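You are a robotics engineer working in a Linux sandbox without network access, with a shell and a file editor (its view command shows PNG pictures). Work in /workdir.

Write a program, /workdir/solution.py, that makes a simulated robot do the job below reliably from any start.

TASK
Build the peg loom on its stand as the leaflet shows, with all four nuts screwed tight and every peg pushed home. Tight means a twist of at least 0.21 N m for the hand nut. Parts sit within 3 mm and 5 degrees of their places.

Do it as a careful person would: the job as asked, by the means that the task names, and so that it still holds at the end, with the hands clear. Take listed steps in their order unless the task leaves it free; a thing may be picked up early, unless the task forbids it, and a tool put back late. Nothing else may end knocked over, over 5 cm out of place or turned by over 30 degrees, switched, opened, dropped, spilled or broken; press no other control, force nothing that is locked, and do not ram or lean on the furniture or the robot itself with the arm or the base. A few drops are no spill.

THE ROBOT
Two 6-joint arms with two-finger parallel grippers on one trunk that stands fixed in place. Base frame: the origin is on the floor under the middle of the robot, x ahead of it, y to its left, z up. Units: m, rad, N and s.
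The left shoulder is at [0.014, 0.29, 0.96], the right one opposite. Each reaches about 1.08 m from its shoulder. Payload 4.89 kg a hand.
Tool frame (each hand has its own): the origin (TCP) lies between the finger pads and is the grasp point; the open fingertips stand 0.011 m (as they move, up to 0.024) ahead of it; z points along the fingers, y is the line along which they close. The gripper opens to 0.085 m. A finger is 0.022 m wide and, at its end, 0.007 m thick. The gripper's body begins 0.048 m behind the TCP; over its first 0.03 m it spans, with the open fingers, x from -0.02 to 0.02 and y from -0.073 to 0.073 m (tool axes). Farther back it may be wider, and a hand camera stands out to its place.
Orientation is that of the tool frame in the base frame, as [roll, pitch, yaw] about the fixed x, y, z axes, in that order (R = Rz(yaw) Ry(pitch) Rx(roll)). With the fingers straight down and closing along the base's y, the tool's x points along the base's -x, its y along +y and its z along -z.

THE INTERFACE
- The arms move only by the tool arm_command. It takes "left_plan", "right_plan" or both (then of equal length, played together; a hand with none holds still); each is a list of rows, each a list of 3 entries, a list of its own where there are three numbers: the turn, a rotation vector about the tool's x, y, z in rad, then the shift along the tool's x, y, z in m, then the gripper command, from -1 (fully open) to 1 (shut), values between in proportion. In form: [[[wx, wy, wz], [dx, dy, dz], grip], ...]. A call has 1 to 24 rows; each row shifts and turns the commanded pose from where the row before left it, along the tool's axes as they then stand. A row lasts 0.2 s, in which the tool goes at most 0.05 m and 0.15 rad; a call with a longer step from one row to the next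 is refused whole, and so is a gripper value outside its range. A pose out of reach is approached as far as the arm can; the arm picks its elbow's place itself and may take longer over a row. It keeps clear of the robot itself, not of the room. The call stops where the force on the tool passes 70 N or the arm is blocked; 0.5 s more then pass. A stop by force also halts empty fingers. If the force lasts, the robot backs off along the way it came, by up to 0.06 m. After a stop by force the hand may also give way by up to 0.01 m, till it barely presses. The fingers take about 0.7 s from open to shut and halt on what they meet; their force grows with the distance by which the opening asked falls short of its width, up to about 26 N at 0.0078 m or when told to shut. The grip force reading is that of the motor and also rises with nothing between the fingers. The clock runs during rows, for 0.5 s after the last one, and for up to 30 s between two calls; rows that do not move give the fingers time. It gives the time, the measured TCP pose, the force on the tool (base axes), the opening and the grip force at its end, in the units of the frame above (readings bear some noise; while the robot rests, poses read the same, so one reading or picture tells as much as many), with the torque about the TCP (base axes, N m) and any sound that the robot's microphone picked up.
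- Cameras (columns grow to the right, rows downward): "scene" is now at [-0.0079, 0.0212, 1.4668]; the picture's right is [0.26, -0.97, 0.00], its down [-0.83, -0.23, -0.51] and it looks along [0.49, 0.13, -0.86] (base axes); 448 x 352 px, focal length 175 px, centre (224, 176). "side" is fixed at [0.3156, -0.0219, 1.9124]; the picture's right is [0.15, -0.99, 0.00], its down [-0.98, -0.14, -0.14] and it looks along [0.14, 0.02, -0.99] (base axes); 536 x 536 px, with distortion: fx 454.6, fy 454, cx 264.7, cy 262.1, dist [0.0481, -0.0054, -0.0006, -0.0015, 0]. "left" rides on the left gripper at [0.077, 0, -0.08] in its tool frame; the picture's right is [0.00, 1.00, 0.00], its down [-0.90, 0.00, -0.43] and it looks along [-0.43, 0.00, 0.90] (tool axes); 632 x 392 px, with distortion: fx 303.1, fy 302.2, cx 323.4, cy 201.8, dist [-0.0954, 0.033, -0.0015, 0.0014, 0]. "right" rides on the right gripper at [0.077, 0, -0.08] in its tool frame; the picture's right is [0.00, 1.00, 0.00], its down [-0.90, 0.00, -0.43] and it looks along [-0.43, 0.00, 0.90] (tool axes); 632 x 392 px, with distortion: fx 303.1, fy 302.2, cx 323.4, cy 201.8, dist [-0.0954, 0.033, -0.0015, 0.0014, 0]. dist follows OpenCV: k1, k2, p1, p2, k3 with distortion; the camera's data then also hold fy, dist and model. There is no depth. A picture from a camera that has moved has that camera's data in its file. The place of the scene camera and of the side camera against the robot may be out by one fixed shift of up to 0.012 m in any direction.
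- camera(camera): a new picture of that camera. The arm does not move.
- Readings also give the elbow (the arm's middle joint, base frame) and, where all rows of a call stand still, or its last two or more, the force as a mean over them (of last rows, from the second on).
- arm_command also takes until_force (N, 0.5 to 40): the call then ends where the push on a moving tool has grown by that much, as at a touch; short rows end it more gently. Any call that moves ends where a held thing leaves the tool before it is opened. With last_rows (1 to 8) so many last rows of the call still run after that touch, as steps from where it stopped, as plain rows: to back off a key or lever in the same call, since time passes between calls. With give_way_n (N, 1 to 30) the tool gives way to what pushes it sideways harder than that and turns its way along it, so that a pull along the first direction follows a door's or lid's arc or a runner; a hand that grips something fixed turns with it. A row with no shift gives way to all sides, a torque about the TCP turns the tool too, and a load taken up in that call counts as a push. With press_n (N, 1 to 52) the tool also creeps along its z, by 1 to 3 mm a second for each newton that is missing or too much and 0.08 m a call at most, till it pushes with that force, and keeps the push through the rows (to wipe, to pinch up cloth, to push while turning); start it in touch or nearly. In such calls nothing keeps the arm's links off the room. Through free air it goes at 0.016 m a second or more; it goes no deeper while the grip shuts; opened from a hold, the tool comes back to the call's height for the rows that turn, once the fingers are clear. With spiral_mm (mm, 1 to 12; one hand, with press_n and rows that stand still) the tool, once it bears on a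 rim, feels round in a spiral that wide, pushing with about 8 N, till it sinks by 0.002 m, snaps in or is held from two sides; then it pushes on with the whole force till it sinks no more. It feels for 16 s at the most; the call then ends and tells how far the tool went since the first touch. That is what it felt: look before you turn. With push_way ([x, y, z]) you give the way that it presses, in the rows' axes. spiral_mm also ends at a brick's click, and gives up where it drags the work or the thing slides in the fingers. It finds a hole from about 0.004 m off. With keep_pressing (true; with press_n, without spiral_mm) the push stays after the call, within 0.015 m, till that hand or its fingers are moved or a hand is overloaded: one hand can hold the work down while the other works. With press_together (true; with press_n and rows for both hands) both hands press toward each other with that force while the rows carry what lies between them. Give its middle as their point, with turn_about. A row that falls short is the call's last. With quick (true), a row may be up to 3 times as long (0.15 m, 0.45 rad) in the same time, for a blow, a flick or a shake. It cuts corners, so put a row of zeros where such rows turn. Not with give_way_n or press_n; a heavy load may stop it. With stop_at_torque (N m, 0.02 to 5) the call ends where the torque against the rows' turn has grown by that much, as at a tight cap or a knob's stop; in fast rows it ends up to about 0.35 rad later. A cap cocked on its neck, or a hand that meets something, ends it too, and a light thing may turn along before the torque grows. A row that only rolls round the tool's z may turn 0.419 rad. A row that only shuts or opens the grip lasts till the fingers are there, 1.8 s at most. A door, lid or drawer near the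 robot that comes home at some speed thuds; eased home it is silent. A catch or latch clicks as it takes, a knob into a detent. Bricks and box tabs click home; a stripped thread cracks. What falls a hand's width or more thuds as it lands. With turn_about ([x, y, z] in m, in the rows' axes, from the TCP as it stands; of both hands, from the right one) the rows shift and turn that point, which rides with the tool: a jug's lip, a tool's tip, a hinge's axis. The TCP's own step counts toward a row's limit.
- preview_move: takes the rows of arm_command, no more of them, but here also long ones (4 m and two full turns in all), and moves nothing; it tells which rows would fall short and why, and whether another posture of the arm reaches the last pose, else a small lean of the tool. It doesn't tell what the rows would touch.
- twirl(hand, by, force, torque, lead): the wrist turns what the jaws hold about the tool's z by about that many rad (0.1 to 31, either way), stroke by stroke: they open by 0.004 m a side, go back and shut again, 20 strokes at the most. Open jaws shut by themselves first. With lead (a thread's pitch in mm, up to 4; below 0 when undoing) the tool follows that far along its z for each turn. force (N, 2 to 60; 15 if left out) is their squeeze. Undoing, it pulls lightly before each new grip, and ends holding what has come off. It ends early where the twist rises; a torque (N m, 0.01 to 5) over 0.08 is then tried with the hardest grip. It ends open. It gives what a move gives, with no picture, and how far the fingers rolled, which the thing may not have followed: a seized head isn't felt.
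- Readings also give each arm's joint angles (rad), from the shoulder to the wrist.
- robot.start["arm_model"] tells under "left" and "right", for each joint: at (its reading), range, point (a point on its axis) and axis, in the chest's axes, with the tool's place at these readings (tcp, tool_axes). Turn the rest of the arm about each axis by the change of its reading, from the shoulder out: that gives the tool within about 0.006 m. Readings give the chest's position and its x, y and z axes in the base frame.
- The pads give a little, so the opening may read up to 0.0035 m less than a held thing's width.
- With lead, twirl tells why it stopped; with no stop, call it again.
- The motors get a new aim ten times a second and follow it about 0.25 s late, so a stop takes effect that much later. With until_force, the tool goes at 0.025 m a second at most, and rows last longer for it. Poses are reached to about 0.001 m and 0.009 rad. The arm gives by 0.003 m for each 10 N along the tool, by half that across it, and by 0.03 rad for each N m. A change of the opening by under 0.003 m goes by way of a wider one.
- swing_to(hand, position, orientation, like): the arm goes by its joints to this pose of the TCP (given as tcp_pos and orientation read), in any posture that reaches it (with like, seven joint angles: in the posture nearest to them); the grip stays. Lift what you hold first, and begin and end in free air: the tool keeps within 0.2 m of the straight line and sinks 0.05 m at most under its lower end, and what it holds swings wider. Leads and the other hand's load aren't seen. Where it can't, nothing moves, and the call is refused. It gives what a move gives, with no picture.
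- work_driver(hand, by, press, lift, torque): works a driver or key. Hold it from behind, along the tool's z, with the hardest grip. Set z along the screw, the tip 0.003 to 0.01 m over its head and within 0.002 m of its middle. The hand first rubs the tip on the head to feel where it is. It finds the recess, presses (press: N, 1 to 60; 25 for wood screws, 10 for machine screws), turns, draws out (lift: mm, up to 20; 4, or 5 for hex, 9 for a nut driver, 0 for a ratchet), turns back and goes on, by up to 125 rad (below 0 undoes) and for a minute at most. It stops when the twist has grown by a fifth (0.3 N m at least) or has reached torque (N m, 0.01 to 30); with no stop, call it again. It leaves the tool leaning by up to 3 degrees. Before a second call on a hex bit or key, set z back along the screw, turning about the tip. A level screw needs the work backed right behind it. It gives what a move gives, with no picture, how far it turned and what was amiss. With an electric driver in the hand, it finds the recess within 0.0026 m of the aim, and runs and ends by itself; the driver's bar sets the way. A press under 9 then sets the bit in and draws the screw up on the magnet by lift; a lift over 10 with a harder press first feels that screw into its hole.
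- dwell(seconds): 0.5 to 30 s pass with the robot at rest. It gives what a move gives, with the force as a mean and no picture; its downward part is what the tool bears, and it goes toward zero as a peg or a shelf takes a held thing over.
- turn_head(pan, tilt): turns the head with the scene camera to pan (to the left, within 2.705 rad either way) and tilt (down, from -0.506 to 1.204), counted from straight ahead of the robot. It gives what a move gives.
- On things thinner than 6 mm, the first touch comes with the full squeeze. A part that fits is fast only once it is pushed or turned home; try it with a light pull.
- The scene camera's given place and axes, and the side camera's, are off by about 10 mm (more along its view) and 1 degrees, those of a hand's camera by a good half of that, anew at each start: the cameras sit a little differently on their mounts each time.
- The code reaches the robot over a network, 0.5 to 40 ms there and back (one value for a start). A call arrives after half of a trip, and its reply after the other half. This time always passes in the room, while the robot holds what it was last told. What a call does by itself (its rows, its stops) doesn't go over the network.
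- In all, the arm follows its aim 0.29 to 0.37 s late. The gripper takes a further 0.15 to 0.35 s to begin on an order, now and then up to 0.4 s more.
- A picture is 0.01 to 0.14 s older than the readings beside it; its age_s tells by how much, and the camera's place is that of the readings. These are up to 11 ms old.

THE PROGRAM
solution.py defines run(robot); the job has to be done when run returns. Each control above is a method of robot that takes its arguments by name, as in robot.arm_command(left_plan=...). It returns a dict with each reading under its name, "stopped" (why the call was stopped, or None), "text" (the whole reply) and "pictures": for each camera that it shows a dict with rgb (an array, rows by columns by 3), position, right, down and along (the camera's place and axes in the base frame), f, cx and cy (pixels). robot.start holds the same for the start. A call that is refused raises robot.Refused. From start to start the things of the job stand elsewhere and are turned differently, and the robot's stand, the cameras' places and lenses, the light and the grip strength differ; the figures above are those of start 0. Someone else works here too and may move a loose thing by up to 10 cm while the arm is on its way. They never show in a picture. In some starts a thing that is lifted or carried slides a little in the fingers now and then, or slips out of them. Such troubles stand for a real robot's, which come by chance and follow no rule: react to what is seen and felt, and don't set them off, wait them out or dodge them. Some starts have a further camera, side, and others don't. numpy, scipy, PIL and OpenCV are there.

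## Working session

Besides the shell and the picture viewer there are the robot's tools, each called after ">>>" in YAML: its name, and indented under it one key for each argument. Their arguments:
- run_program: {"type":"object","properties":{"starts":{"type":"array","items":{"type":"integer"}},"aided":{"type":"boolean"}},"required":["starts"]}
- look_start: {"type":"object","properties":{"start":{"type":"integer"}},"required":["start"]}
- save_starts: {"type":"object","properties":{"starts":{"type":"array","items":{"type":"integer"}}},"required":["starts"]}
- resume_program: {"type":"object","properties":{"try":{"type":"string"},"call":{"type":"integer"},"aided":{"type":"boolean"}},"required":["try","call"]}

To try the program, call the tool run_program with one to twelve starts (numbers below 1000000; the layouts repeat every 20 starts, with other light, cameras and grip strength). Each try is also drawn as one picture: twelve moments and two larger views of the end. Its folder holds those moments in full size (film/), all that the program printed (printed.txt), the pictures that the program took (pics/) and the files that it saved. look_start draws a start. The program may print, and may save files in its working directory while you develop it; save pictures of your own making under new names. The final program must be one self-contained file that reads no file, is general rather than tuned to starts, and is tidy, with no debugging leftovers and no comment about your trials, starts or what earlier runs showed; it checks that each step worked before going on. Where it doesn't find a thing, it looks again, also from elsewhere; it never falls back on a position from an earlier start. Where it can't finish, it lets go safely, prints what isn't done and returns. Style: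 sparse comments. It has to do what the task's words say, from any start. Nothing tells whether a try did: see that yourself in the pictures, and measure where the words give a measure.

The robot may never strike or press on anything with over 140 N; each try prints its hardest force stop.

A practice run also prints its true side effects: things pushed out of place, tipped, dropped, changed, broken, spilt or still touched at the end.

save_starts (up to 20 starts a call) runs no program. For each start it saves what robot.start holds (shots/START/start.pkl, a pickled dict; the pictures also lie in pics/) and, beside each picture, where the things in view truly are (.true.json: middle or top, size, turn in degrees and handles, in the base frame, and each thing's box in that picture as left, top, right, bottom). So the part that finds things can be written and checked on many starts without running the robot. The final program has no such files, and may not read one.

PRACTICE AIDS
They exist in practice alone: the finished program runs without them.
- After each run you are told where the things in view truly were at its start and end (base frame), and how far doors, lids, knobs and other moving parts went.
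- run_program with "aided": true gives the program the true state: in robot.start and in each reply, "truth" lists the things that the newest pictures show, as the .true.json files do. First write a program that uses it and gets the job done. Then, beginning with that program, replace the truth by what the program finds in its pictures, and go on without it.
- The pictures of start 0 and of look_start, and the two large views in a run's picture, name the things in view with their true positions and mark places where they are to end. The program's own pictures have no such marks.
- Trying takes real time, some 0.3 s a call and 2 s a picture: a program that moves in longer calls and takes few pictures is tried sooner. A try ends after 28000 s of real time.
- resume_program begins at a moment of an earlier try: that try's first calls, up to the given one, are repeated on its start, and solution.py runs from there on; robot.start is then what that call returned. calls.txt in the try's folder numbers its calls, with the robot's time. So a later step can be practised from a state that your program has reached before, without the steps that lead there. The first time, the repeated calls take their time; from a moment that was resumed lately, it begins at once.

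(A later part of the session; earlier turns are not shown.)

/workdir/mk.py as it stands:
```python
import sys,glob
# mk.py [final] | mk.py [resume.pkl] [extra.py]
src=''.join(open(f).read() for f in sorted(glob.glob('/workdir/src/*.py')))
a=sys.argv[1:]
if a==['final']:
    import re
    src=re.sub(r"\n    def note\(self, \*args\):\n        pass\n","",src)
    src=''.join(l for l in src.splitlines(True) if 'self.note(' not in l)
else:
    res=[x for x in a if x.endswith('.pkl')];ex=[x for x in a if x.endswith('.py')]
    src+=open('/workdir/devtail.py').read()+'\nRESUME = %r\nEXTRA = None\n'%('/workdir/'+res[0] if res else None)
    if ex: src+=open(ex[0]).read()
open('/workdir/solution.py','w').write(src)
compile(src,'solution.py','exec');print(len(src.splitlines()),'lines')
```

```bash
cd /workdir; cat src/d_bench.py
```

```text
def gaps(T, boxes, cloud):
    """How far each point of the cloud is from the nearest of the boxes at pose T."""
    points = apply(inverse(T), cloud).astype(np.float32)
    middle, half = np.float32(boxes.mean(1)), np.float32(np.diff(boxes, axis=1)[:, 0] / 2)
    each = [np.abs(points[None, :, k] - middle[:, k, None]) - half[:, k, None] for k in range(3)]
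    return np.maximum(np.maximum(each[0], each[1]), each[2]).min(0)


def lowest(T, boxes):
    return T[2, 3] + (boxes * T[2, :3]).min(1).sum(1).min()


def arm_room(arm, T, tree, table):
    """How far the forearm stays from the table and from the points of a tree; -1 for a pose out of reach."""
    q = arm.solve(T)
    if q is None:
        return -1
    joints = arm.chain(q)[1][2:5]
    links = np.linspace(joints[:-1], joints[1:], 8).reshape(-1, 3)
    return min(links[:, 2].min() - table - 0.1, tree.query(links)[0].min(initial=1) - 0.07)


class Bench:
    """What is known of the table and the things on it."""

    def __init__(self, views):
        centre = np.mean([view.onto(view.K[:2, 2], HIGH - 0.4) for view in views], axis=0)
        self.table = min(np.arange(HIGH - 0.6, HIGH - 0.25, 0.01), key=lambda z: self.discord(views, centre, z))
        self.stand, self.fixtures, self.loose, self.built = None, [], [], []
        self.clutter, self.border, self.trail = np.zeros((0, 3)), None, []
        for shape, count, least in ((STAND, 1, 0.55), (BLOCK, 1, 0.55), (BAR, 2, 0.5), (RAIL, 2, 0.55)):
            for _, T in candidates(shape, shape.rests[0], views, self.things, self.table, centre, 0.58, least):
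                thing = Thing(shape, T)
                same = [other for other in self.things if other.shape is shape]
                if len(same) == count or any(norm(other.p - thing.p) < 0.025 for other in same):
                    continue
                if shape is STAND:
                    self.stand = thing
                else:
                    (self.loose if shape in KIT else self.fixtures).append(thing)
            if self.stand is None:
                raise Trouble('the stand is not in sight')
        self.find_leaflets(views)

    def find_leaflets(self, views):
        """Takes every pale upright sheet that faces the stand for a leaflet; the foot of a wall may count too."""
        self.fixtures, sheets = [thing for thing in self.fixtures if thing.shape is not LEAFLET], []
        for _, T in candidates(LEAFLET, np.eye(4), views, self.things, self.table, self.stand.p, 0.4, 0.5, 40):
            if apply(inverse(T), self.stand.p)[0] < -0.1 and all(norm(sheet.p - T[:3, 3]) > 0.15 for sheet in sheets):
                sheets.append(Thing(LEAFLET, T))
        self.fixtures += sheets[:4]

    @staticmethod
    def discord(views, centre, z):
        area = Map(views, centre, 0.45, 0.008, z)
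        mean, several = area.mean('table'), area.valid.sum(0) > 1
        return ((area.layers('table') - mean) ** 2 * area.valid).sum(0)[several].sum() / (mean * area.valid.sum(0))[several].sum()

    @property
    def things(self):
        return [self.stand] * (self.stand is not None) + self.fixtures + self.built + self.loose

    def others(self, *things):
        return [thing for thing in self.things if thing not in things]

    def cloud(self, *without):
        return np.concatenate([thing.cloud for thing in self.others(*without)])

    def missing(self, shape):
        return KIT[shape] - sum(thing.shape is shape for thing in self.built + self.loose)

    def calibrate(self, arm, views):
        landmarks = [thing for thing in self.things if thing.shape in (STAND, BLOCK, BAR, RAIL)]
        table, misfit = calibrate(arm, views, self.things, landmarks, self.table)
        for thing in self.others(*landmarks):
            thing.T = shifted(thing.T, (table - self.table) * Z)
        self.table = table
        return misfit

    def chart(self, views):
        """Notes the table's border and where things of no known shape stand on it."""
        area = Map(views, self.stand.p, 0.7, 0.006, self.table + 0.005, self.things, self.table)
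        bare = area.layers('table').max(0) > 0.5
        labels = ndimage.label(ndimage.binary_opening(bare, iterations=2) | ~area.seen & (ndimage.distance_transform_edt(~bare) < 6))[0]
        top = bare & (labels == np.bincount(labels[bare & (labels > 0)]).argmax())
        self.border = cv2.convexHull(area.points[top][:, :2].copy())
        inside = cv2.fillConvexPoly(np.zeros(bare.shape, np.uint8), cv2.convexHull(np.argwhere(top)[:, ::-1].astype(np.int32)), 1)
        strange = ndimage.binary_opening(ndimage.binary_erosion(inside, iterations=3) & area.seen & ~bare, np.ones((6, 6)))
        self.clutter = np.concatenate([area.points[::2, ::2][strange[::2, ::2]] + z * Z for z in (0.04, 0.11)])

    def measure_loom(self, views, reach=0.005):
        """Fits the stand with all that is built on it as one body."""
        solids = STAND.solids + [s.moved(t.seat) for t in self.built for s in t.shape.solids if t.shape is not NUT]
        others = self.others(self.stand, *(t for t in self.built if t.shape is not NUT))
        loom, fits = Shape('loom', 'warm', solids), []
        for shift in grid((0, 0.01, -0.01), (0, 0.01, -0.01), [0]):
            fits.append(Fit(Thing(loom, self.stand.T @ pose(shift)), views, others, FLAT, reach))
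            if fits[-1].weakest() > 0.4:
                break
        fit = max(fits, key=Fit.weakest)
        self.note('loom w%.2f' % fit.weakest(), fit, np.r_[(fit.p - self.stand.p)[:2], wrap(heading(fit.T[:3, 0]) - heading(self.stand.T[:3, 0]))])
        if fit.quality < 0.45 or fit.weakest() < 0.25:
            return False
        self.place_stand(fit.T)
        return True

    def place_stand(self, T):
        self.stand.T = T
        for thing in self.built:
            thing.T = T @ thing.seat

    def update(self, views, centre, radius):
        """Checks the things in view and searches for the parts that are not accounted for."""
        sight = lambda thing: sorted((v for v in views if v.shows(thing) > 0.6), key=lambda v: norm(v.p - thing.p))[:4]
        if sight(self.stand) and not self.measure_loom(sight(self.stand), reach=0.008):
            old, others = self.stand.T, self.others(self.stand, *self.built)
            for _, T in candidates(STAND, STAND.rests[0], views, others, self.table, self.stand.p, 0.15, 0.1, 4):
                self.place_stand(T if T[:3, 0] @ old[:3, 0] > 0 else spun(T, np.pi))
                if self.measure_loom(sight(self.stand) or views, reach=0.012):
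                    break
                self.place_stand(old)
        self.loose = [thing for thing in self.loose if not thing.astray]
        for thing in self.loose[:]:
            if sight(thing):
                fit = best_fit(thing, sight(thing), self.others(thing))
                if fit.good:
                    thing.T = fit.T
                elif fit.count > 20:
                    self.loose.remove(thing)
        for shape in KIT:
            if self.missing(shape) > 0:
                others = [thing for thing in self.things if thing.shape is not RACK or shape is not ROD]
                fits = find(shape, views, others, self.table, centre, radius, 2 * self.missing(shape) + 4)
                for fit in [fit for fit in fits if self.plausible(Thing(shape, fit.T), views)][:self.missing(shape)]:
                    self.loose.append(Thing(shape, fit.T))
                    self.clutter = self.clutter[cKDTree(self.loose[-1].cloud[:, :2]).query(self.clutter[:, :2])[0] > 0.02]
            rods = [thing for thing in self.loose if thing.shape is ROD and thing.p[2] > self.table + 0.012]
            if len(rods) == 2 and abs(rods[0].axis @ rods[1].axis) > 0.99 and norm(rods[0].p - rods[1].p) < 0.06:
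                rack = Thing(RACK, pose([*(rods[0].p + rods[1].p)[:2] / 2, self.table], rods[0].T[:3, :3]))
                self.fixtures = [thing for thing in self.fixtures if thing.shape is not RACK] + [rack]

    def plausible(self, part, views):
        """Whether a part can lie there: on the table, not inside another thing and, if a rod, with its colour."""
        stand = np.array([[solid.corners.min(0), solid.corners.max(0)] for solid in STAND.solids])
        if gaps(self.stand.T, stand, part.cloud).min() < -0.004 or any(overlap(thing, part) for thing in self.loose + self.built):
            return False
        core = part.p + np.outer(np.linspace(-0.1, 0.1, 20), part.axis)
        orange = part.shape is not ROD or any(view.sample(view.mask('orange'), view.project(core)).mean() > 0.3 for view in views)
        return orange and self.open_to_parts(part.p[None])[0]

    def open_to_parts(self, points, margin=0.015):
        """Which points are over the table and not under or behind a leaflet."""
        planes = ConvexHull(self.border[:, 0]).equations
        allowed = (points[:, :2] @ planes[:, :2].T + planes[:, 2]).max(1) < margin
        for sheet in (thing for thing in self.fixtures if thing.shape is LEAFLET):
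            x, y, _ = apply(inverse(sheet.T), points).T
            allowed &= (x < -0.002) | (x > 0.4) | (np.abs(y) > 0.225)
        return allowed

    def find_astray(self, shape, views, centre):
        clutter = cKDTree(self.clutter[:, :2])
        allowed = lambda points: self.open_to_parts(points, -0.01) & (clutter.query(points[:, :2])[0] > 0.02)
        return find_astray(shape, views, self.things, self.table, centre, allowed)

    def fills(self, part, seat):
        target = Thing(part.shape, self.stand.T @ seat)
        error = (part.p - target.p) * ((0.6, 0.6, 0.2) if part.shape is NUT else 1)
        return norm(error) < 0.0025 and part.upright and abs(part.axis @ target.axis) > (0.98 if part.shape is NUT else 0.997)

    def in_the_way(self, part):
        return part.astray or any((np.abs(apply(inverse(T), part.cloud)[:, :2]) < (0.098, 0.117)).all(1).any() for T in self.track())

    def track(self):
        """The stand's pose, and its poses on the way back if it has been slid aside."""
        places = self.trail + [self.stand.p]
        return [self.stand.T] + [pose(p, self.stand.T[:3, :3]) for a, b in zip(places, places[1:]) for p in np.linspace(a, b, 12)]

    def count_built(self, part, seat):
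        self.loose.remove(part)
        self.built.append(part)
        part.seat, part.astray = seat, False

    def due(self):
        """The steps whose places are still empty."""
        return [(shape, seat) for shape, seat in STEPS if not any(t.shape is shape and np.allclose(t.seat[:2, 3], seat[:2, 3]) for t in self.built)]

    def floor(self, obstacles):
        """Which cells of the table are free, on a grid along the stand's axes, and a function that gives the cells of points."""
        cell = lambda points: np.round(((points[..., :2] - self.stand.p[:2]) @ self.stand.T[:2, :2] + 0.7) / CELL).astype(np.int32)
        index = lambda points: tuple(np.moveaxis(cell(points).clip(0, 279), -1, 0))
        free = cv2.fillConvexPoly(np.zeros((280, 280), np.uint8), cell(self.border[:, 0])[:, ::-1].copy(), 1)
        free[index(np.r_[obstacles, self.clutter])] = 0
        return free, index

    def traps(self, part):
        """Whether a small part lies on the table between the stand's feet."""
        return not part.shape.long and (np.abs(apply(inverse(self.stand.T), part.p)) < (0.115, 0.09, 0.021)).all()

    def threaded(self, part):
        """The places along a beam, from its middle, at which a stud runs through it."""
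        tips = apply(inverse(part.T) @ self.stand.T, np.c_[STUDS, np.full(4, 0.062)])
        reach = STUD_SPAN.get(part.shape, 1)
        return [x - np.sign(x) * 0.005 for x, y, z in tips if np.hypot(abs(x) - reach, y) < 0.006 and z * np.sign(part.T[2, 2]) > -0.009]

    def escapes(self, part):
        """Ways of two legs on which the loom can slide away from a part; on the first it may sweep the part along."""
        x, y, _ = apply(inverse(self.stand.T), part.p)
        out = self.stand.T[:3, :3] @ (np.sign(x) * X if abs(y) < 0.1 else np.sign(y) * Y)
        free, index = self.floor(self.cloud(self.stand, *self.built, *filter(self.traps, self.loose)))
        free = cv2.erode(free, np.ones((int(0.21 / CELL) + 1, int(0.24 / CELL) + 1)))
        room = (cv2.distanceTransform(free, cv2.DIST_L2, 3) - cv2.distanceTransform(1 - free, cv2.DIST_L2, 3)) * CELL
        legs, share = grid(*[np.arange(-0.42, 0.43, 0.012)] * 2, (0.04, 0.06, 0.08, 0.1, 0.12)), np.linspace(0, 1, 40)[:, None, None]
        first, second = legs * (1, 1, 0), -legs[:, 2:] * out
        clear = room[index(self.stand.p + np.r_[share * first, first + share[::3] * second])]
        left_at = np.maximum((part.p - self.stand.p) @ out, 0.03 + first @ out) + legs[:, 2] - (0 if self.traps(part) else 0.03 + first @ out)
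        costs = norm(first, axis=1) + 30 * np.maximum(0.02 - clear, 0).mean(0) + 10 * np.maximum(0.15 - left_at, 0)
        order = np.argsort(costs)
        order = order[((clear.min(0) >= min(clear[0, 0], 0.005)) & (left_at > 0.115))[order]]
        return [(self.stand.p + first[i], self.stand.p + first[i] + second[i]) for i in order[:600:12]]

    def spots(self, part, R, tilt=0 * X):
        """Free places for a part to lie in this orientation, turned any way about the vertical, as penalties and poses.

        With a tilt, each pose is the one from which the part falls into the place about its lowest edge."""
        footprint = grid(np.linspace(-0.105, 0.105, 12), np.linspace(-0.118, 0.118, 12), [0])
        free, index = self.floor(np.concatenate([self.cloud(part)] + [apply(T, footprint) for T in self.track()]))
        room = cv2.distanceTransform(free, cv2.DIST_L2, 3) * CELL
        cells, yaws = grid(*[np.arange(-0.4, 0.41, 0.025)] * 2) + self.stand.p[:2], [turn(a * Z) for a in np.arange(12) * np.pi / 6]
        body = part.shape.cloud[::len(part.shape.cloud) // 24] @ R.T
        clear = np.array([room[index(cells[:, None] + (body @ yaw.T)[:, :2])].min(1) for yaw in yaws])
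        penalties = 100 * np.maximum(0.07 - clear, 0) + 8 * norm(cells - part.p[:2], axis=1)
        order = np.argwhere(clear > 0.03)[np.argsort(penalties[clear > 0.03])]
        held = turn(tilt) @ R
        edge = part.shape.cloud[(part.shape.cloud @ held[2]).argmin()]
        resting = pose([*(R @ edge - held @ edge)[:2], -held[2] @ edge], held)
        return [(penalties[i, j], pose([*cells[j], self.table], yaws[i]) @ resting) for i, j in np.r_[order[:24], order[24:2500:25]]]
```

```bash
cd /workdir; cat src/c_arm.py; cat src/aa_shapes.py
```

```text
class Arm:
    def __init__(self, robot, side):
        self.robot, self.side = robot, side
        model = robot.start['arm_model'][side]
        self.joints = [i for i, axis in enumerate(model['axis']) if any(axis)]
        self.home, self.limits, points, axes = (np.array(model[k])[self.joints] for k in ('at', 'range', 'point', 'axis'))
        chest = pose(robot.start['chest position'], np.array(robot.start['chest axes']).T)
        self.points = apply(chest, points)
        self.axes = axes / norm(axes, axis=1)[:, None] @ chest[:3, :3].T
        self.tip = chest @ pose(model['tcp'], np.array(model['tool_axes']).T)
        # The last joint is counted so that it grows as the hand rolls about its z.
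        self.signs = np.r_[np.ones(5), np.sign(self.axes[5] @ self.tip[:3, 2])]
        self.axes, self.home, self.limits = self.axes * self.signs[:, None], self.home * self.signs, np.sort(self.limits * self.signs[:, None])
        self.park = pose(self.points[0] * (1, 1, 0) + (0.3, np.sign(self.points[0, 1]) * 0.18, HIGH), tool(0))
        self.mount, self.tone = np.zeros(6), table_tone(robot.start['pictures'][side]['rgb'])
        self.order = -1.0
        self.load, self.hold, self.grip_width = None, np.eye(4), 0.0
        self.read(robot.start)

    def read(self, reply):
        get = lambda key: np.array(reply[f'{self.side}_{key}'], float)
        self.T = pose(get('tcp_pos'), Rotation.from_euler('xyz', get('orientation')).as_matrix())
        self.p, self.R = self.T[:3, 3], self.T[:3, :3]
        self.q = get('joint angles')[self.joints] * self.signs
        self.width, self.force, self.torque = float(get('width')), get('contact_force'), get('ft_torque')
        self.stopped = reply['stopped']
        if self.load:
            self.load.T = self.T @ self.hold

    @property
    def holding(self):
        return self.load is not None and self.width > max(self.grip_width - 0.0065, 0.004)

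    def look(self):
        return View(self.robot.camera(camera=self.side)['pictures'][self.side], self)

    def distance(self, p):
        return norm((p - self.points[0])[:2])

    def chain(self, q):
        """The tool's pose and each joint's point and axis."""
        R, t, points, axes = np.eye(3), np.zeros(3), [], []
        for point, axis, angle in zip(self.points, self.axes, q - self.home):
            points.append(R @ point + t)
            axes.append(R @ axis)
            R = R @ turn(axis * angle)
            t = points[-1] - R @ point
        return pose(t, R) @ self.tip, np.array(points), np.array(axes)

    def guess(self, T):
        q = self.home.copy()
        pan = wrap(heading(T[:3, 3] - self.points[0]) - heading(self.tip[:3, 3] - self.points[0]))
        level = turn(swing(T[:3, 2], -Z)) @ T[:3, 1]
        q[0] += pan * self.axes[0, 2]
        q[5] = wrap(q[5] + (heading(level) - heading(self.tip[:3, 1]) - pan) * self.axes[5, 2])
        return q

    def solve(self, T):
        """Joint angles for a pose with the elbow up and some margin to every limit, or None."""
        q = self.guess(T)
        for _ in range(25):
            now, points, axes = self.chain(q)
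            error = np.r_[T[:3, 3] - now[:3, 3], rotvec(T[:3, :3] @ now[:3, :3].T)]
            if norm(error) < 5e-4:
                q[5] = wrap(q[5])
                inside = np.all(q > self.limits[:, 0] + 0.05) and np.all(q < self.limits[:, 1] - 0.05)
                return q if inside and 0.4 < q[4] < np.pi - 0.4 else None
            J = np.c_[np.cross(axes, now[:3, 3] - points), axes].T
            step = np.linalg.solve(J.T @ J + 1e-5 * np.eye(6), J.T @ error)
            q += step * min(1, 0.5 / np.abs(step).max())
            q[2] = np.clip(q[2], 0.22, self.limits[2, 1] - 0.06)
        return None

    def reaches(self, *poses):
        """Whether the arm can go through these poses; near its body the robot itself is asked."""
        angles = [self.solve(T) for T in poses]
        if any(q is None for q in angles) or np.ptp([q[5] for q in angles]) > 2:
            return False
        if all(T[0, 3] > 0.4 and T[2, 2] < -0.9 for T in poses):
            return True
        high = [shifted(T, max(1.05 - T[2, 3], 0) * Z) for T in (self.T, poses[0])]
        way = self.line(*high, self.twist_to(angles[0]))
        way = high[:1] + way[::-len(way) // 6][::-1] + list(poses)
        short = self.robot.preview_move(**{self.side + '_plan': self.rows(way)}).get(self.side + ' hand would fall short')
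        return all(int(row) <= len(way) - len(poses) for row in re.findall(r'\d+', (short or '').split('(')[0]))

    def line(self, A, B, twist=None, step=0.04):
        """Poses from A to B; twist picks the way round about the tool's axis."""
        lean = swing(A[:3, 2], B[:3, 2])
        roll = heading((turn(lean) @ A[:3, :3]).T @ B[:3, 0])
        if twist is not None:
            roll = twist + wrap(roll - twist)
        way = B[:3, 3] - A[:3, 3]
        n = int(max(norm(way) / step, np.hypot(norm(lean), roll) / 0.14)) + 1
        return [pose(A[:3, 3] + way * t, turn(lean * t) @ A[:3, :3] @ turn(roll * t * Z)) for t in np.arange(1, n + 1) / n]

    def twist_to(self, q):
        """The roll about the tool's axis that keeps the wrist within its range on the way to q."""
        return -(q - self.q)[[0, 5]] @ np.sign(self.axes[[0, 5], 2])

    def rows(self, poses):
        steps = [inverse(A) @ B for A, B in zip([self.T] + poses, poses)]
        return [[rotvec(S[:3, :3]).tolist(), S[:3, 3].tolist(), self.order] for S in steps]

    def still(self, count):
        return [[[0, 0, 0], [0, 0, 0], self.order]] * count

    def play(self, rows, **options):
        """Plays rows; False if they ended at the touch or twist asked for."""
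        for i in range(0, len(rows), 24):
            self.read(self.robot.arm_command(**{self.side + '_plan': rows[i:i + 24]}, **options))
            if self.load and not self.holding:
                raise Trouble(f'the {self.load.shape.name} has slipped out')
            if self.stopped and not (options and 'asked' in self.stopped or 'spiral_mm' in options and not re.search('limit|left the', self.stopped)):
                raise Trouble(self.stopped)
            if self.stopped:
                return False
        return True

    def follow(self, path):
        self.play(self.rows(path) + self.still(3))
        if norm(self.p - path[-1][:3, 3]) > 0.02:
            raise Trouble(f'the {self.side} arm fell short')

    def steady(self, T):
        """The nearest pose that the wrist can hold: it turns in steps about each of the tool's axes."""
        error = rotvec(self.R.T @ T[:3, :3])
        return pose(T[:3, 3], self.R @ turn(WRIST_STEP * np.round(error / WRIST_STEP) * (np.abs(error) > 0.56 * WRIST_STEP)))

    def step(self, T, step=0.02, **options):
        return self.play(self.rows(self.line(self.T, self.steady(T), step=step)) + self.still(3), **options)

    def settle(self, T, tolerance, tries=10):
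        """Corrects the pose in free air until the point between the fingertips is within tolerance."""
        for i in range(tries + 1):
            near = self.steady(T)
            error = apply(T, 0.025 * Z) - apply(pose(self.p, near[:3, :3]), 0.025 * Z)
            if i == tries or norm(error * (1, 1, 0.3)) < tolerance + 0.00005 * i and np.allclose(near[:3, :3], self.R):
                break
            self.step(pose(self.p + error, T[:3, :3]))
        if norm(error) > tolerance + 0.003:
            raise Trouble(f'the {self.side} hand does not get there')

    def advance(self, T, way, force, step=0.004):
        """Goes to T along way, or until it meets something with that force; gives the distance left."""
        for _ in range(6):
            left = (T[:3, 3] - self.p) @ way
            if left < 0.0006 or not self.step(shifted(T, -max(left - 0.015, 0) * way), step, until_force=force):
                break
        return (T[:3, 3] - self.p) @ way

    def press(self, force, rows=8, **options):
        """Pushes down until the hand bears with that force and sinks no more."""
        for _ in range(8):
            before = self.p[2]
            self.play(self.still(rows), press_n=force, push_way=(-self.R[2]).tolist(), **options)
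            if options or before - self.p[2] < 0.004 and self.force[2] > 0.6 * force:
                return

    def relax(self, free):
        """Gives way until the hand bears no more than it did in free air."""
        for _ in range(3):
            push = self.R.T @ (self.force - free)
            if norm(push) < 2.5:
                return
            self.play([[[0, 0, 0], (push * (0.00012, 0.00012, 0.00027)).clip(-0.008, 0.008).tolist(), self.order]] + self.still(3))

    def roll(self, angle, rate=0.4, lead=0.0, **options):
        """Turns about the tool's axis by at most rate in a row, and goes along it by lead for each full turn."""
        count = int(abs(angle) / rate) + 1
        return self.play([[[0, 0, angle / count], [0, 0, lead * angle / count / (2 * np.pi)], self.order]] * count + self.still(2), **options)

    def set_opening(self, width):
        self.order = float(np.clip(1 - 2 * width / 0.085, -1, 1))

    def grip(self, width):
        self.set_opening(width)
        self.play(self.still(3))


class Solid:
    """A convex piece: its corners, points all over it, and the outlines that a camera sees on it."""

    def __init__(self, corners, cloud):
        self.corners, self.cloud, self.outlines = corners, cloud, []

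    def show(self, points, contrast, facing=None, mark=False):
        self.outlines.append((np.array(points, float), np.array(contrast, float), facing, mark))
        return self

    def moved(self, T):
        solid = Solid(apply(T, self.corners), apply(T, self.cloud))
        for points, contrast, facing, mark in self.outlines:
            solid.show(apply(T, points), contrast, None if facing is None else T[:3, :3] @ facing, mark)
        return solid


def grid(*axes):
    return np.array(list(itertools.product(*axes)), float)


def circle(r, z, x=0.0, y=0.0):
    a = np.linspace(0, 2 * np.pi, 48, endpoint=False)
    return np.c_[x + r * np.cos(a), y + r * np.sin(a), np.full(48, z)]


def box(x, y, z, spacing=0.008):
    cloud = grid(*(np.linspace(low, high, int(np.ceil((high - low) / spacing)) + 1) for low, high in (x, y, z)))
    return Solid(grid(x, y, z), cloud[((cloud == cloud.min(0)) | (cloud == cloud.max(0))).any(1)])


def lathe(*profile):
    corners = np.concatenate([circle(r, z) for z, r in profile])
    levels = np.linspace(profile[0][0], profile[-1][0], int((profile[-1][0] - profile[0][0]) / 0.007) + 2)
    return Solid(corners, np.concatenate([circle(np.interp(z, *zip(*profile)), z)[::4] for z in levels]))


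def span(half, middle=0.0):
    return middle - half, middle + half


class Shape:
    """rests lists the ways in which it can lie, as a turn and the height of its origin; the first is upright."""

    def __init__(self, name, colour, solids, rests=((0 * X, 0.0),)):
        self.name, self.colour, self.solids = name, colour, solids
        self.rests = [pose(z * Z, turn(v)) for v, z in rests]
        self.cloud = np.concatenate([solid.cloud for solid in solids])
        self.half = np.abs(self.cloud).max(0)
        self.long = bool(self.half[0] > 0.1)


DARK, TAN = (0, -1, 0), (1, -0.5, -0.5)
STUDS = grid((0.082, -0.082), (0.1, -0.1))
PEG_HOLES = 0.031 * np.arange(-2, 3)


def make_stand():
    solids = [box(span(0.025), span(0.085), (0, 0.0165)).show(grid(span(0.025), span(0.085), [0.0165]), (1, -0.7, 0), Z)]
    for y in (0.1, -0.1):
        solids.append(box(span(0.105), span(0.0175, y), (0, 0.02)).show(grid(span(0.105), span(0.0175, y), [0.02]), (1, -0.7, 0), Z))
    solids += [lathe((0.02, 0.004), (0.065, 0.004)).moved(pose([x, y, 0])) for x, y in STUDS]
    return Shape('stand', 'warm', solids)


def make_beam(name, colour, contrast, length, width, stud, notches=(), blind=()):
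    x, y, z = span(length / 2), span(width / 2), span(0.009)
    solid = box(x, y, z)
    for side in (1, -1):
        solid.show(grid(x, [side * y[1]], z), contrast, side * Y).show(grid(x, y, [side * z[1]]), contrast, side * Z)
        for at in (stud, -stud):
            solid.show(circle(0.0044, side * z[1], at), DARK, side * Z, True)
        for at in notches:
            solid.show(grid(span(0.0063, at), [side * y[1]], (0.001, 0.009)), DARK, side * Y, True)
    for at in notches:
        solid.show(grid(span(0.0063, at), y, [z[1]]), (0, 0, -1), Z, True)
    for at in blind:
        solid.show(circle(0.004, z[1], at), DARK, Z, True)
    rests = [(0 * X, 0.009), (np.pi / 2 * X, y[1]), (-np.pi / 2 * X, y[1]), (np.pi * X, 0.009)]
    return Shape(name, colour, [solid], rests)


def make_nut():
    """A knob with six lobes on a brass boss."""
    knob, boss = lathe((-0.0045, 0.016), (0.009, 0.016)), lathe((-0.009, 0.009), (-0.0045, 0.009))
    lobes = 0.0143 + 0.0016 * np.cos(np.arange(48) * np.pi / 4)
    knob.show(circle(lobes, 0.009), (0, 0, 1), Z).show(circle(0.005, 0.009), (0, -0.5, -0.5), Z, True)
    knob.show(circle(lobes, -0.0045), (0, 0, 1), -Z).show(knob.corners[knob.corners[:, 1] > 0.005] * (0.92, 0.92, 1), (0, 0, 1), Y)
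    boss.show(circle(0.009, -0.009), (1, 0, -1), -Z, True).show(boss.corners[boss.corners[:, 1] > 0], (1, 0, -1), Y)
    return Shape('nut', 'pale', [knob, boss], [(0 * X, 0.009), (np.pi / 2 * X, 0.015), (np.pi * X, 0.009)])


def make_peg():
    profiles = (((-0.0195, 0.003), (-0.0185, 0.0039), (-0.0065, 0.0039)), ((-0.0065, 0.0065), (-0.0035, 0.0065), (0.0005, 0.005)),
                ((0.0005, 0.005), (0.0065, 0.0065), (0.0165, 0.0065), (0.0195, 0.0047)))
    solids = [solid.show(solid.corners, TAN) for solid in (lathe(*profile) for profile in profiles)]
    return Shape('peg', 'warm', solids, [(0 * X, 0.0195), (np.pi / 2 * Y, 0.0065)])


def make_rod():
    solid = lathe((-0.12, 0.006), (0.12, 0.006))
    return Shape('rod', 'warm', [solid.show(solid.corners, TAN).moved(pose(0 * X, turn(np.pi / 2 * Y)))], [(0 * X, 0.014)])


def make_stud():
    solid = lathe((0.056, 0.004), (0.064, 0.004), (0.065, 0.0032))
    return Shape('stud', 'pale', [solid.show(solid.corners, (0, -0.8, 1))])


def make_block():
    solid = box(span(0.105), span(0.04), (0, 0.018)).show(grid(span(0.105), span(0.04), [0.018]), (-0.5, 0, 1), Z)
    for x, y in grid(0.044 * np.arange(-2, 3), span(0.023)):
        solid.show(circle(0.0043, 0.018, x, y), DARK, Z, True)
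    return Shape('block', 'teal', [solid])


def make_leaflet():
    """Its origin is the middle of the lower edge; x points to the back."""
    strips = [box((0, 0), span(0.213), (z, z + 0.052), 0.011).moved(pose(0 * X, turn(0.45 * Y))) for z in np.arange(6) * 0.052]
    return Shape('leaflet', 'pale', strips)


STAND, STUD, BLOCK, LEAFLET = make_stand(), make_stud(), make_block(), make_leaflet()
NUT, PEG, ROD = make_nut(), make_peg(), make_rod()
RAIL = make_beam('rail', 'pale', (1, 0, 0), 0.21, 0.026, 0.082, notches=(0.026, -0.026))
BAR = make_beam('bar', 'green', (0, 1, -0.6), 0.236, 0.028, 0.1, blind=PEG_HOLES)
RACK = Shape('rack', 'warm', [box(span(0.07), span(0.009), (0, 0.006))] + [box(span(0.007, x), span(0.035), (0, 0.02)) for x in (0.072, -0.072)])


def hand_boxes(opening):
    """The gripper with its camera and wrist, as lower and upper corners in the tool frame."""
    y = opening / 2
    tip = np.sqrt(0.0575 ** 2 - (y - 0.0057) ** 2) - 0.033
    finger = [(0.011, y, y + 0.0105, tip - 0.015, tip), (0.011, y, y + 0.0145, tip - 0.0375, tip - 0.015),
              (0.015, y, y + 0.031, tip - 0.052, tip - 0.0375), (0.02, y, min(y + 0.043, 0.073), tip - 0.075, tip - 0.052)]
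    boxes = [((-x, side * y0, z0), (x, side * y1, z1)) for x, y0, y1, z0, z1 in finger for side in (1, -1)]
    boxes += [((-0.02, -0.07, -0.095), (0.02, 0.07, -0.048)), ((-0.04, -0.04, -0.14), (0.04, 0.04, -0.068)),
              ((0.03, -0.028, -0.125), (0.102, 0.028, -0.064)), ((-0.06, -0.06, -0.36), (0.06, 0.06, -0.14))]
    return np.sort(boxes, axis=1)


class Thing:
    def __init__(self, shape, T):
        self.shape, self.T, self.seat, self.astray = shape, T, None, False

    @property
    def axis(self):
        return self.T[:3, 0 if self.shape.long else 2]

    @property
    def upright(self):
        return self.shape is ROD or self.T[2, 2] > 0.9

    @property
    def inverted(self):
        return self.shape is not ROD and self.T[2, 2] < -0.5

    @property
    def p(self):
        return self.T[:3, 3]

    @property
    def cloud(self):
        return apply(self.T, self.shape.cloud)


KIT = {RAIL: 2, BAR: 2, ROD: 2, NUT: 4, PEG: 10}
ENTRY = {RAIL: 0.045, BAR: 0.027, NUT: 0.009, ROD: 0.009, PEG: 0.013}
PUSH = {RAIL: 8, BAR: 8, NUT: 4, ROD: 6, PEG: 8}
HOME = {RAIL: 0.0035, BAR: 0.0035, NUT: 0.0079, ROD: 0.0035, PEG: 0.0025}
HUE = {RAIL: 'pine', BAR: 'green', NUT: 'ivory', ROD: 'orange', PEG: 'tan'}
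STUD_SPAN = {RAIL: 0.082, BAR: 0.1}
NUT_SEAT, THREAD, PITCH, FACET = 0.065, 0.0076, 0.00125, np.pi / 6
TWIST_AIM, TWIST_LEAST = 0.3, 0.24
ACROSS = turn(np.pi / 2 * Z)
STEPS = ([(RAIL, pose([0, y, 0.029])) for y in (0.1, -0.1)] + [(BAR, pose([x, 0, 0.047], ACROSS)) for x in (0.082, -0.082)]
         + [(NUT, pose([x, y, NUT_SEAT])) for x, y in STUDS] + [(ROD, pose([x, 0, 0.035], ACROSS)) for x in (0.026, -0.026)]
         + [(PEG, pose([x, y, 0.0625])) for x in (0.082, -0.082) for y in PEG_HOLES])

HIGH, WRIST_STEP, CELL = 1.15, 0.009, 0.005
CAMERA, GAZE = np.array([0.077, 0, -0.08]), np.array([-0.43, 0, 0.903])
VANTAGES = ((0, 0.3, 0, 0.34), (1.3, 0.1, 0.05, 0.31), (-1.3, 0.1, -0.05, 0.31), (-1.3, 0.35, 0.08, 0.26), (0, -0.2, -0.08, 0.26), (0, 0.1, 0.07, 0.21),
            (1.3, 0.35, -0.08, 0.27), (0.6, 0, 0, 0.36), (-0.6, 0, 0, 0.36), (0, -0.3, 0.08, 0.33), (2.4, 0.5, 0, 0.3), (-2.4, 0.5, 0, 0.3))
CLOSE_VANTAGES = [(yaw, pitch, 0, 0.22) for pitch in (0.1, -0.15, 0.4) for yaw in (-0.7, 0.8, 2.3, -2.2)]
```

```bash
cd /workdir; cat lg.py; cat scen.sh; cat x5.py; python lg.py 037_start71 0 400 'look|survey|update|above|free_hand' | cut -c1-220 | head -150
```

```text
import sys,re,glob
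# lg.py RUN [from] [to] [exclude regex]
f=sorted(glob.glob('/workdir/runs/%s*/log.txt'%sys.argv[1]),key=len)[0]
a=int(sys.argv[2]) if len(sys.argv)>2 else 0;b=int(sys.argv[3]) if len(sys.argv)>3 else 99999
ex=sys.argv[4] if len(sys.argv)>4 else 'look|survey'
n=0
for l in open(f):
    m=re.match(r'\s*(\d+) ',l)
    if m and not a<=int(m[1])<=b: continue
    if re.search(ex,l): continue
    if 'stop: ' in l and 'asked' in l: n+=1;continue
    l=re.sub(r'\s+',' ',(l.split(' loose ')[0] if ' built ' in l else l)).strip()
    w=l.split(' ')
    if m: l=' '.join(w[:1]+w[3:])
    print(('(%d stops) '%n if n else '')+l[:170]);n=0
#!/bin/bash
# scen.sh 'dict text'
python - "$1" <<'P'
import sys
open('/tmp/hook.py','w').write('\nSCENARIOS = %r\n'%('SCEN = '+sys.argv[1])+open('/workdir/x5.py').read())
P
python mk.py /tmp/hook.py


START = int(re.search(r'start(\d+)', os.getcwd())[1])
R_, B_, N_, D_, P_ = STEPS[:2], STEPS[2:4], STEPS[4:8], STEPS[8:10], STEPS[10:]
exec(SCENARIOS)
SC = SCEN.get(START, dict(steps=STEPS[:], limit=5400))
STEPS[:] = SC['steps']
LIMIT = SC.get('limit', 3000)
_prepare, _aim, _follow = Builder.prepare, Builder.aim, Arm.follow
DROP = []


def prepare(self):
    _prepare(self)
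    if SC.get('lying'):
        other = copy.copy(PEG)
        for t in self.bench.loose:
            if t.shape is PEG and t.upright:
                t.shape = other
                KIT[PEG] -= 1
    self.place = self.bench.stand.p
    for shape in SC.get('flip', ()):
        part = [t for t in self.bench.loose if t.shape is shape and t.upright][0]
        part.T = part.T @ pose(0 * X, turn(np.pi * X))
        _fit = best_fit
        globals()['best_fit'] = lambda thing, *a: flipped(_fit, thing, *a)
        try:
            way = self.plan(part, [])
            if not way:
                self.relay(part, [])
                way = self.plan(part, [])
            log('FLIP', shape.name, bool(way))
            _search = self.search
            self.search = lambda s: None
            self.overturn(part, way)
        except Exception:
            log(traceback.format_exc())
            self.free_hand()
        globals()['best_fit'] = _fit
        vars(self).pop('search', None)
        self.search(shape)


def flipped(f, thing, *a):
    F = pose(0 * X, turn(np.pi * X))
    fit = f(Thing(thing.shape, thing.T @ F), *a)
    fit.T = fit.T @ F
    return fit


def aim(self, seat):
    arm, shape = self.arm, self.arm.load.shape
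    todo = SC.get('drops', {}).get(shape)
    f = todo.pop(0) if todo else None
    if isinstance(f, tuple):
        p = apply(self.bench.stand.T, [f[0], f[1], f[2] if len(f) > 2 else 0.1])
        goal = next(self.ranked(arm, self.places(self.alike(shape, pose(p, self.bench.stand.T[:3, :3] @ seat[:3, :3] @ turn((f[3] if len(f) > 3 else 0) * Z))), arm.hold), arm.width + 0.012, arm.load, 0.02))
        self.travel(goal)
        log('DROPPED', shape.name, arm.p * 1000)
        arm.grip(arm.width + 0.015)
        raise Trouble('injected')
    if f is not None:
        DROP.append(f)
    goal = _aim(self, seat)
    todo = SC.get('skew', {}).get(shape)
    f = todo.pop(0) if todo else None
    if f:
        pivot = apply(goal @ arm.hold, f[0] * STUD_SPAN[shape] * X)
        goal = pose(pivot, turn(f[1] * Z)) @ pose(-pivot) @ goal
        log('SKEW', f, 'axis', (goal @ arm.hold)[:3, 0])
    return goal


if SC.get('noswivel'):
    Builder.swivel = lambda *a: None


def follow(self, path):
    if DROP and self.load:
        f = DROP.pop()
        rows = self.rows(path) + [[[0, 0, 0], [0, 0, 0], 1.0] for _ in range(4)]
        k = int(f * len(path))
        for row in rows[k:]:
            row[2] = 1 - 2 * (self.width + 0.015) / 0.085
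        self.play(rows[:k + 4])
        log('DROPPED', self.load.shape.name, self.p * 1000)
        self.grip(0)
        raise Trouble('injected')
    return _follow(self, path)


Builder.prepare, Builder.aim, Arm.follow = prepare, aim, follow
3 overview
46 loom w0.87 q0.94 m0.50 n1199 [-0.13 0.14 -1.33]
46 install rail [ 0. 100.] built 0
46 take left rail at [471.48 434.97 748.85] slack 0.014
54 width [25.8]
55 stop: stopped in row 5 (left hand): the held thing left the tool; the commanded pose is now the measured one {}
55 ! install the rail has slipped out
55 PRINT trying again: the rail has slipped out
57 search
63 loom w0.70 q0.94 m0.50 n232 [-0. 0.26 -1.38]
63 install rail [ 0. 100.] built 0
63 take left rail at [471.37 427.58 748.85] slack 0.014
69 width [26.2]
70 lift [-0.3 0.9 -0.4]
72 hold q0.21 m0.79 n217 [ 0.01 0. 2.82 -6.16]
72 loom w0.91 q0.99 m0.50 n403 [-0.32 0.19 0.55]
77 insert [-0.06 0.07 3.7 -2.1 1.1 6.6 ]
78 hold q0.40 m0.76 n219 [-0.23 -0.01 3.28 -3.12]
79 harder [ 0.04 0.07 3.6 -4.5 0.7 15.1 ]
81 ! install the rail is canted on a stud
81 PRINT trying again: the rail is canted on a stud
83 search
89 loom w0.78 q0.90 m0.50 n802 [0. 0.1 0.79]
93 astray? [0.]
93 astray [0.]
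99 loom w0.66 q0.81 m0.50 n1239 [ 0.18 -0.35 0.43]
103 astray? [0.]
103 astray [0.]
103 install rail [ 0. 100.] built 0
103 take left rail at [543.45 545.09 748.85] slack 0.014
110 width [25.7]
111 lift [-0.9 -0.8 2.2]
113 hold q0.26 m0.83 n212 [ 0.36 0. 2.2 -2.7 ]
113 loom w0.58 q0.74 m0.50 n404 [-0.17 0.2 -0.37]
118 insert [ 0.15 0.03 20.8 -2. 0.6 6.6 ]
119 hold q0.30 m0.82 n212 [-0.15 -0. 2.46 -8.78]
119 swivel
120 swivel -1 1 [ 49.8 0.7 -0.1 4.4 2. -27. 4. ]
121 swivel -1 1 [49.9 -3.1 1.2 13.3 6. 42. 11. ]
122 swivel -1 1 [ 49.9 0.3 2.6 4.6 8. -29. 23. ]
123 swivel -1 -1 [ 49.9 1.5 2.8 3.6 6. -30. 23. ]
124 swivel -1 -1 [49.9 -1.3 0.2 7.7 4. 16. 2. ]
125 swivel -1 -1 [49.8 -1.6 -1.5 8.4 1. 29. -3. ]
126 swivel -1 -1 [ 49.8 1.8 -1.4 4.3 -1. 0. -26. ]
127 swivel -1 -1 [ 49.7 0.6 -3.6 6.9 -2. 32. -17. ]
128 swivel -1 -1 [ 49.7 1.8 -4.5 4.7 -11. -17. -23. ]
129 swivel -1 1 [ 49.7 1.9 -2.5 5.1 2. 0. -23. ]
130 swivel -1 1 [49.7 -1.7 -1.3 6.8 -4. -4. 16. ]
131 swivel -1 1 [49.7 -1.9 1.3 8.8 0. 31. 1. ]
132 swivel 1 1 [49.7 -0.6 -0.3 8.1 -1. 30. 17. ]
133 swivel 1 1 [49.7 0.5 -2.9 6.5 -3. 4. 43. ]
134 swivel 1 1 [ 49.7 1.3 -4.6 6.8 -15. 11. 37. ]
135 swivel 1 -1 [49.7 -1.4 -0.8 7.5 2. -3. 1. ]
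136 swivel 1 -1 [49.7 0.7 -0.4 5.8 -1. 5. 0. ]
137 swivel 1 -1 [49.7 -1.4 -0.8 6.2 3. -9. -5. ]
138 swivel 1 -1 [ 49.7 -0.8 1.9 4.3 4. -15. -21. ]
139 swivel 1 -1 [ 49.8 -2.9 3.4 6.3 11. -14. -28. ]
140 swivel 1 -1 [ 49.8 -2. 2.7 7.6 0. 4. -41. ]
141 swivel 1 1 [ 49.8 -2. 2.6 5.1 3. 3. -24. ]
142 swivel 1 1 [49.8 -1.6 -0.1 5.8 -2. 1. 2. ]
143 swivel 1 1 [49.8 1.1 -1.7 7. -6. 23. 7. ]
144 harder [-0.15 -0.27 20.7 -4.4 -0.3 14.2 ]
146 ! install the rail is canted on a stud
146 PRINT trying again: the rail is canted on a stud
148 search
154 loom w0.74 q0.87 m0.50 n817 [ 0.7 0.62 12.77]
158 astray? [0.]
158 astray [0.]
164 loom w0.61 q0.75 m0.50 n1234 [ 0.19 -0.2 1.06]
168 astray? [ 0.39 551.53 357.07 785.28]
174 loom w0.46 q0.68 m0.50 n1632 [ 0.03 0.1 -0.21]
174 astray [ 0.31 565.6 356.74 788.46]
180 loom w0.45 q0.76 m0.50 n295 [-0.33 0.78 -1.76]
184 astray? [ 0.95 560.17 345.44 787.37]
190 loom w0.45 q0.65 m0.50 n1267 [ 0.15 -0.28 -0.25]
190 astray [ 0.83 560.27 345.25 787.21]
190 install rail [ 0. 100.] built 0
190 rescue
190 uncover
190 slide
190 extract
196 rough width [25.9 26.22]
197 weight [-1.3 -0.3 0.9]
198 lift [-0.5 -0.1 0.6]
198 set_down
(1 stops) 205 search
215 astray? [0.]
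215 astray [0.]
221 loom w0.66 q0.80 m0.50 n1238 [-2.53 0.39 7.98]
225 astray? [0.]
225 astray [0.]
225 install rail [ 0. 100.] built 0
225 take left rail at [790.68 646.99 748.85] slack 0.014
244 width [26.1]
245 lift [-0.3 -0.3 0.6]
247 hold q0.14 m0.72 n211 [ 0.32 -0. -0.91 -0.99]
247 loom w0.57 q0.73 m0.50 n403 [-0.27 -0. -0.72]
252 insert [-0.16 0.01 17.8 -1.4 0.6 7.8 ]
253 hold q0.39 m0.85 n198 [ 1.46 0. -2.61 20.35]
253 swivel
254 swivel -1 1 [46.8 -0.5 -2.7 5.6 3. 9. 25. ]
255 swivel -1 1 [46.8 -0.2 -3.4 5.6 -3. 4. 23. ]
256 swivel -1 1 [46.8 -1.1 -3.5 5.2 -4. 5. 22. ]
257 swivel -1 -1 [46.8 0.5 -3.8 5.1 -2. 3. 22. ]
258 swivel -1 -1 [ 46.8 -1.7 0.5 5.5 5. -15. 1. ]
259 swivel -1 -1 [ 46.8 -0.4 -0.3 4.7 5. -25. -14. ]
260 swivel -1 -1 [ 46.9 0.4 2.6 6.3 12. -18. -30. ]
261 swivel -1 -1 [ 46.9 0.1 4.6 6.3 3. 7. -47. ]
262 swivel -1 -1 [ 46.6 -0.1 4.6 8.4 2. 8. -36. ]
263 swivel -1 1 [46.6 -2.4 0.5 8.4 -2. 10. -4. ]
264 swivel -1 1 [ 46.6 -1.4 -0.1 6. 4. -11. -8. ]
265 swivel -1 1 [ 46.6 0.6 -1.7 3.8 3. -29. 6. ]
266 swivel 1 1 [46.6 0. -0.6 6.2 2. -2. 8. ]
267 swivel 1 1 [ 46.7 0.8 3.3 3.5 2. -12. 26. ]
268 swivel 1 1 [ 46.6 0.6 3. 3.4 7. -13. 38. ]
269 swivel 1 -1 [46.6 0.6 -0.4 6.8 -5. 35. 5. ]
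270 swivel 1 -1 [46.6 -0.8 0.2 5.6 -2. 11. 1. ]
271 swivel 1 -1 [ 46.6 -1.6 -2. 7.4 -2. -9. -15. ]
272 swivel 1 -1 [46.6 -0.4 -3.7 9. -2. 30. -8. ]
273 swivel 1 -1 [ 46.6 0.3 -3.1 3.1 -1. 3. -27. ]
274 swivel 1 -1 [ 46.6 -0.4 -4.8 5.8 -10. -12. -34. ]
275 swivel 1 1 [ 46.4 0.5 -2.6 7.1 -6. 18. -14. ]
276 swivel 1 1 [46.4 -0.5 -1.1 7.1 3. 0. 21. ]
277 swivel 1 1 [46.4 -0.1 0.1 5.4 3. -3. 17. ]
278 harder [-0.36 0.71 17.3 -4.1 0.1 13.4 ]
281 ! install the rail is canted on a stud
281 PRINT trying again: the rail is canted on a stud
283 search
289 loom w0.76 q0.88 m0.50 n823 [ 0.9 0.93 12.43]
293 astray? [0.]
293 astray [0.]
299 loom w0.61 q0.75 m0.50 n1234 [ 0.21 -0.32 0.09]
303 astray? [ 0.91 556.71 346.72 787.39]
309 loom w0.43 q0.63 m0.50 n1529 [-0.13 0.24 -0.29]
309 astray [ 0.88 556.6 346.86 787.02]
309 install rail [ 0. 100.] built 0
309 rescue
309 extract
314 rough width [26.1 26.06]
315 weight [ 0.3 -0.7 0.3]
316 lift [ 0. -0.3 0.4]
316 set_down
(1 stops) 325 search
335 astray? [0.]
335 astray [0.]
341 loom w0.68 q0.80 m0.50 n1234 [-0.23 0.27 -0.26]
345 astray? [0.]
345 astray [0.]
345 install rail [ 0. 100.] built 0
345 take left rail at [788.34 647.43 748.85] slack 0.014
```

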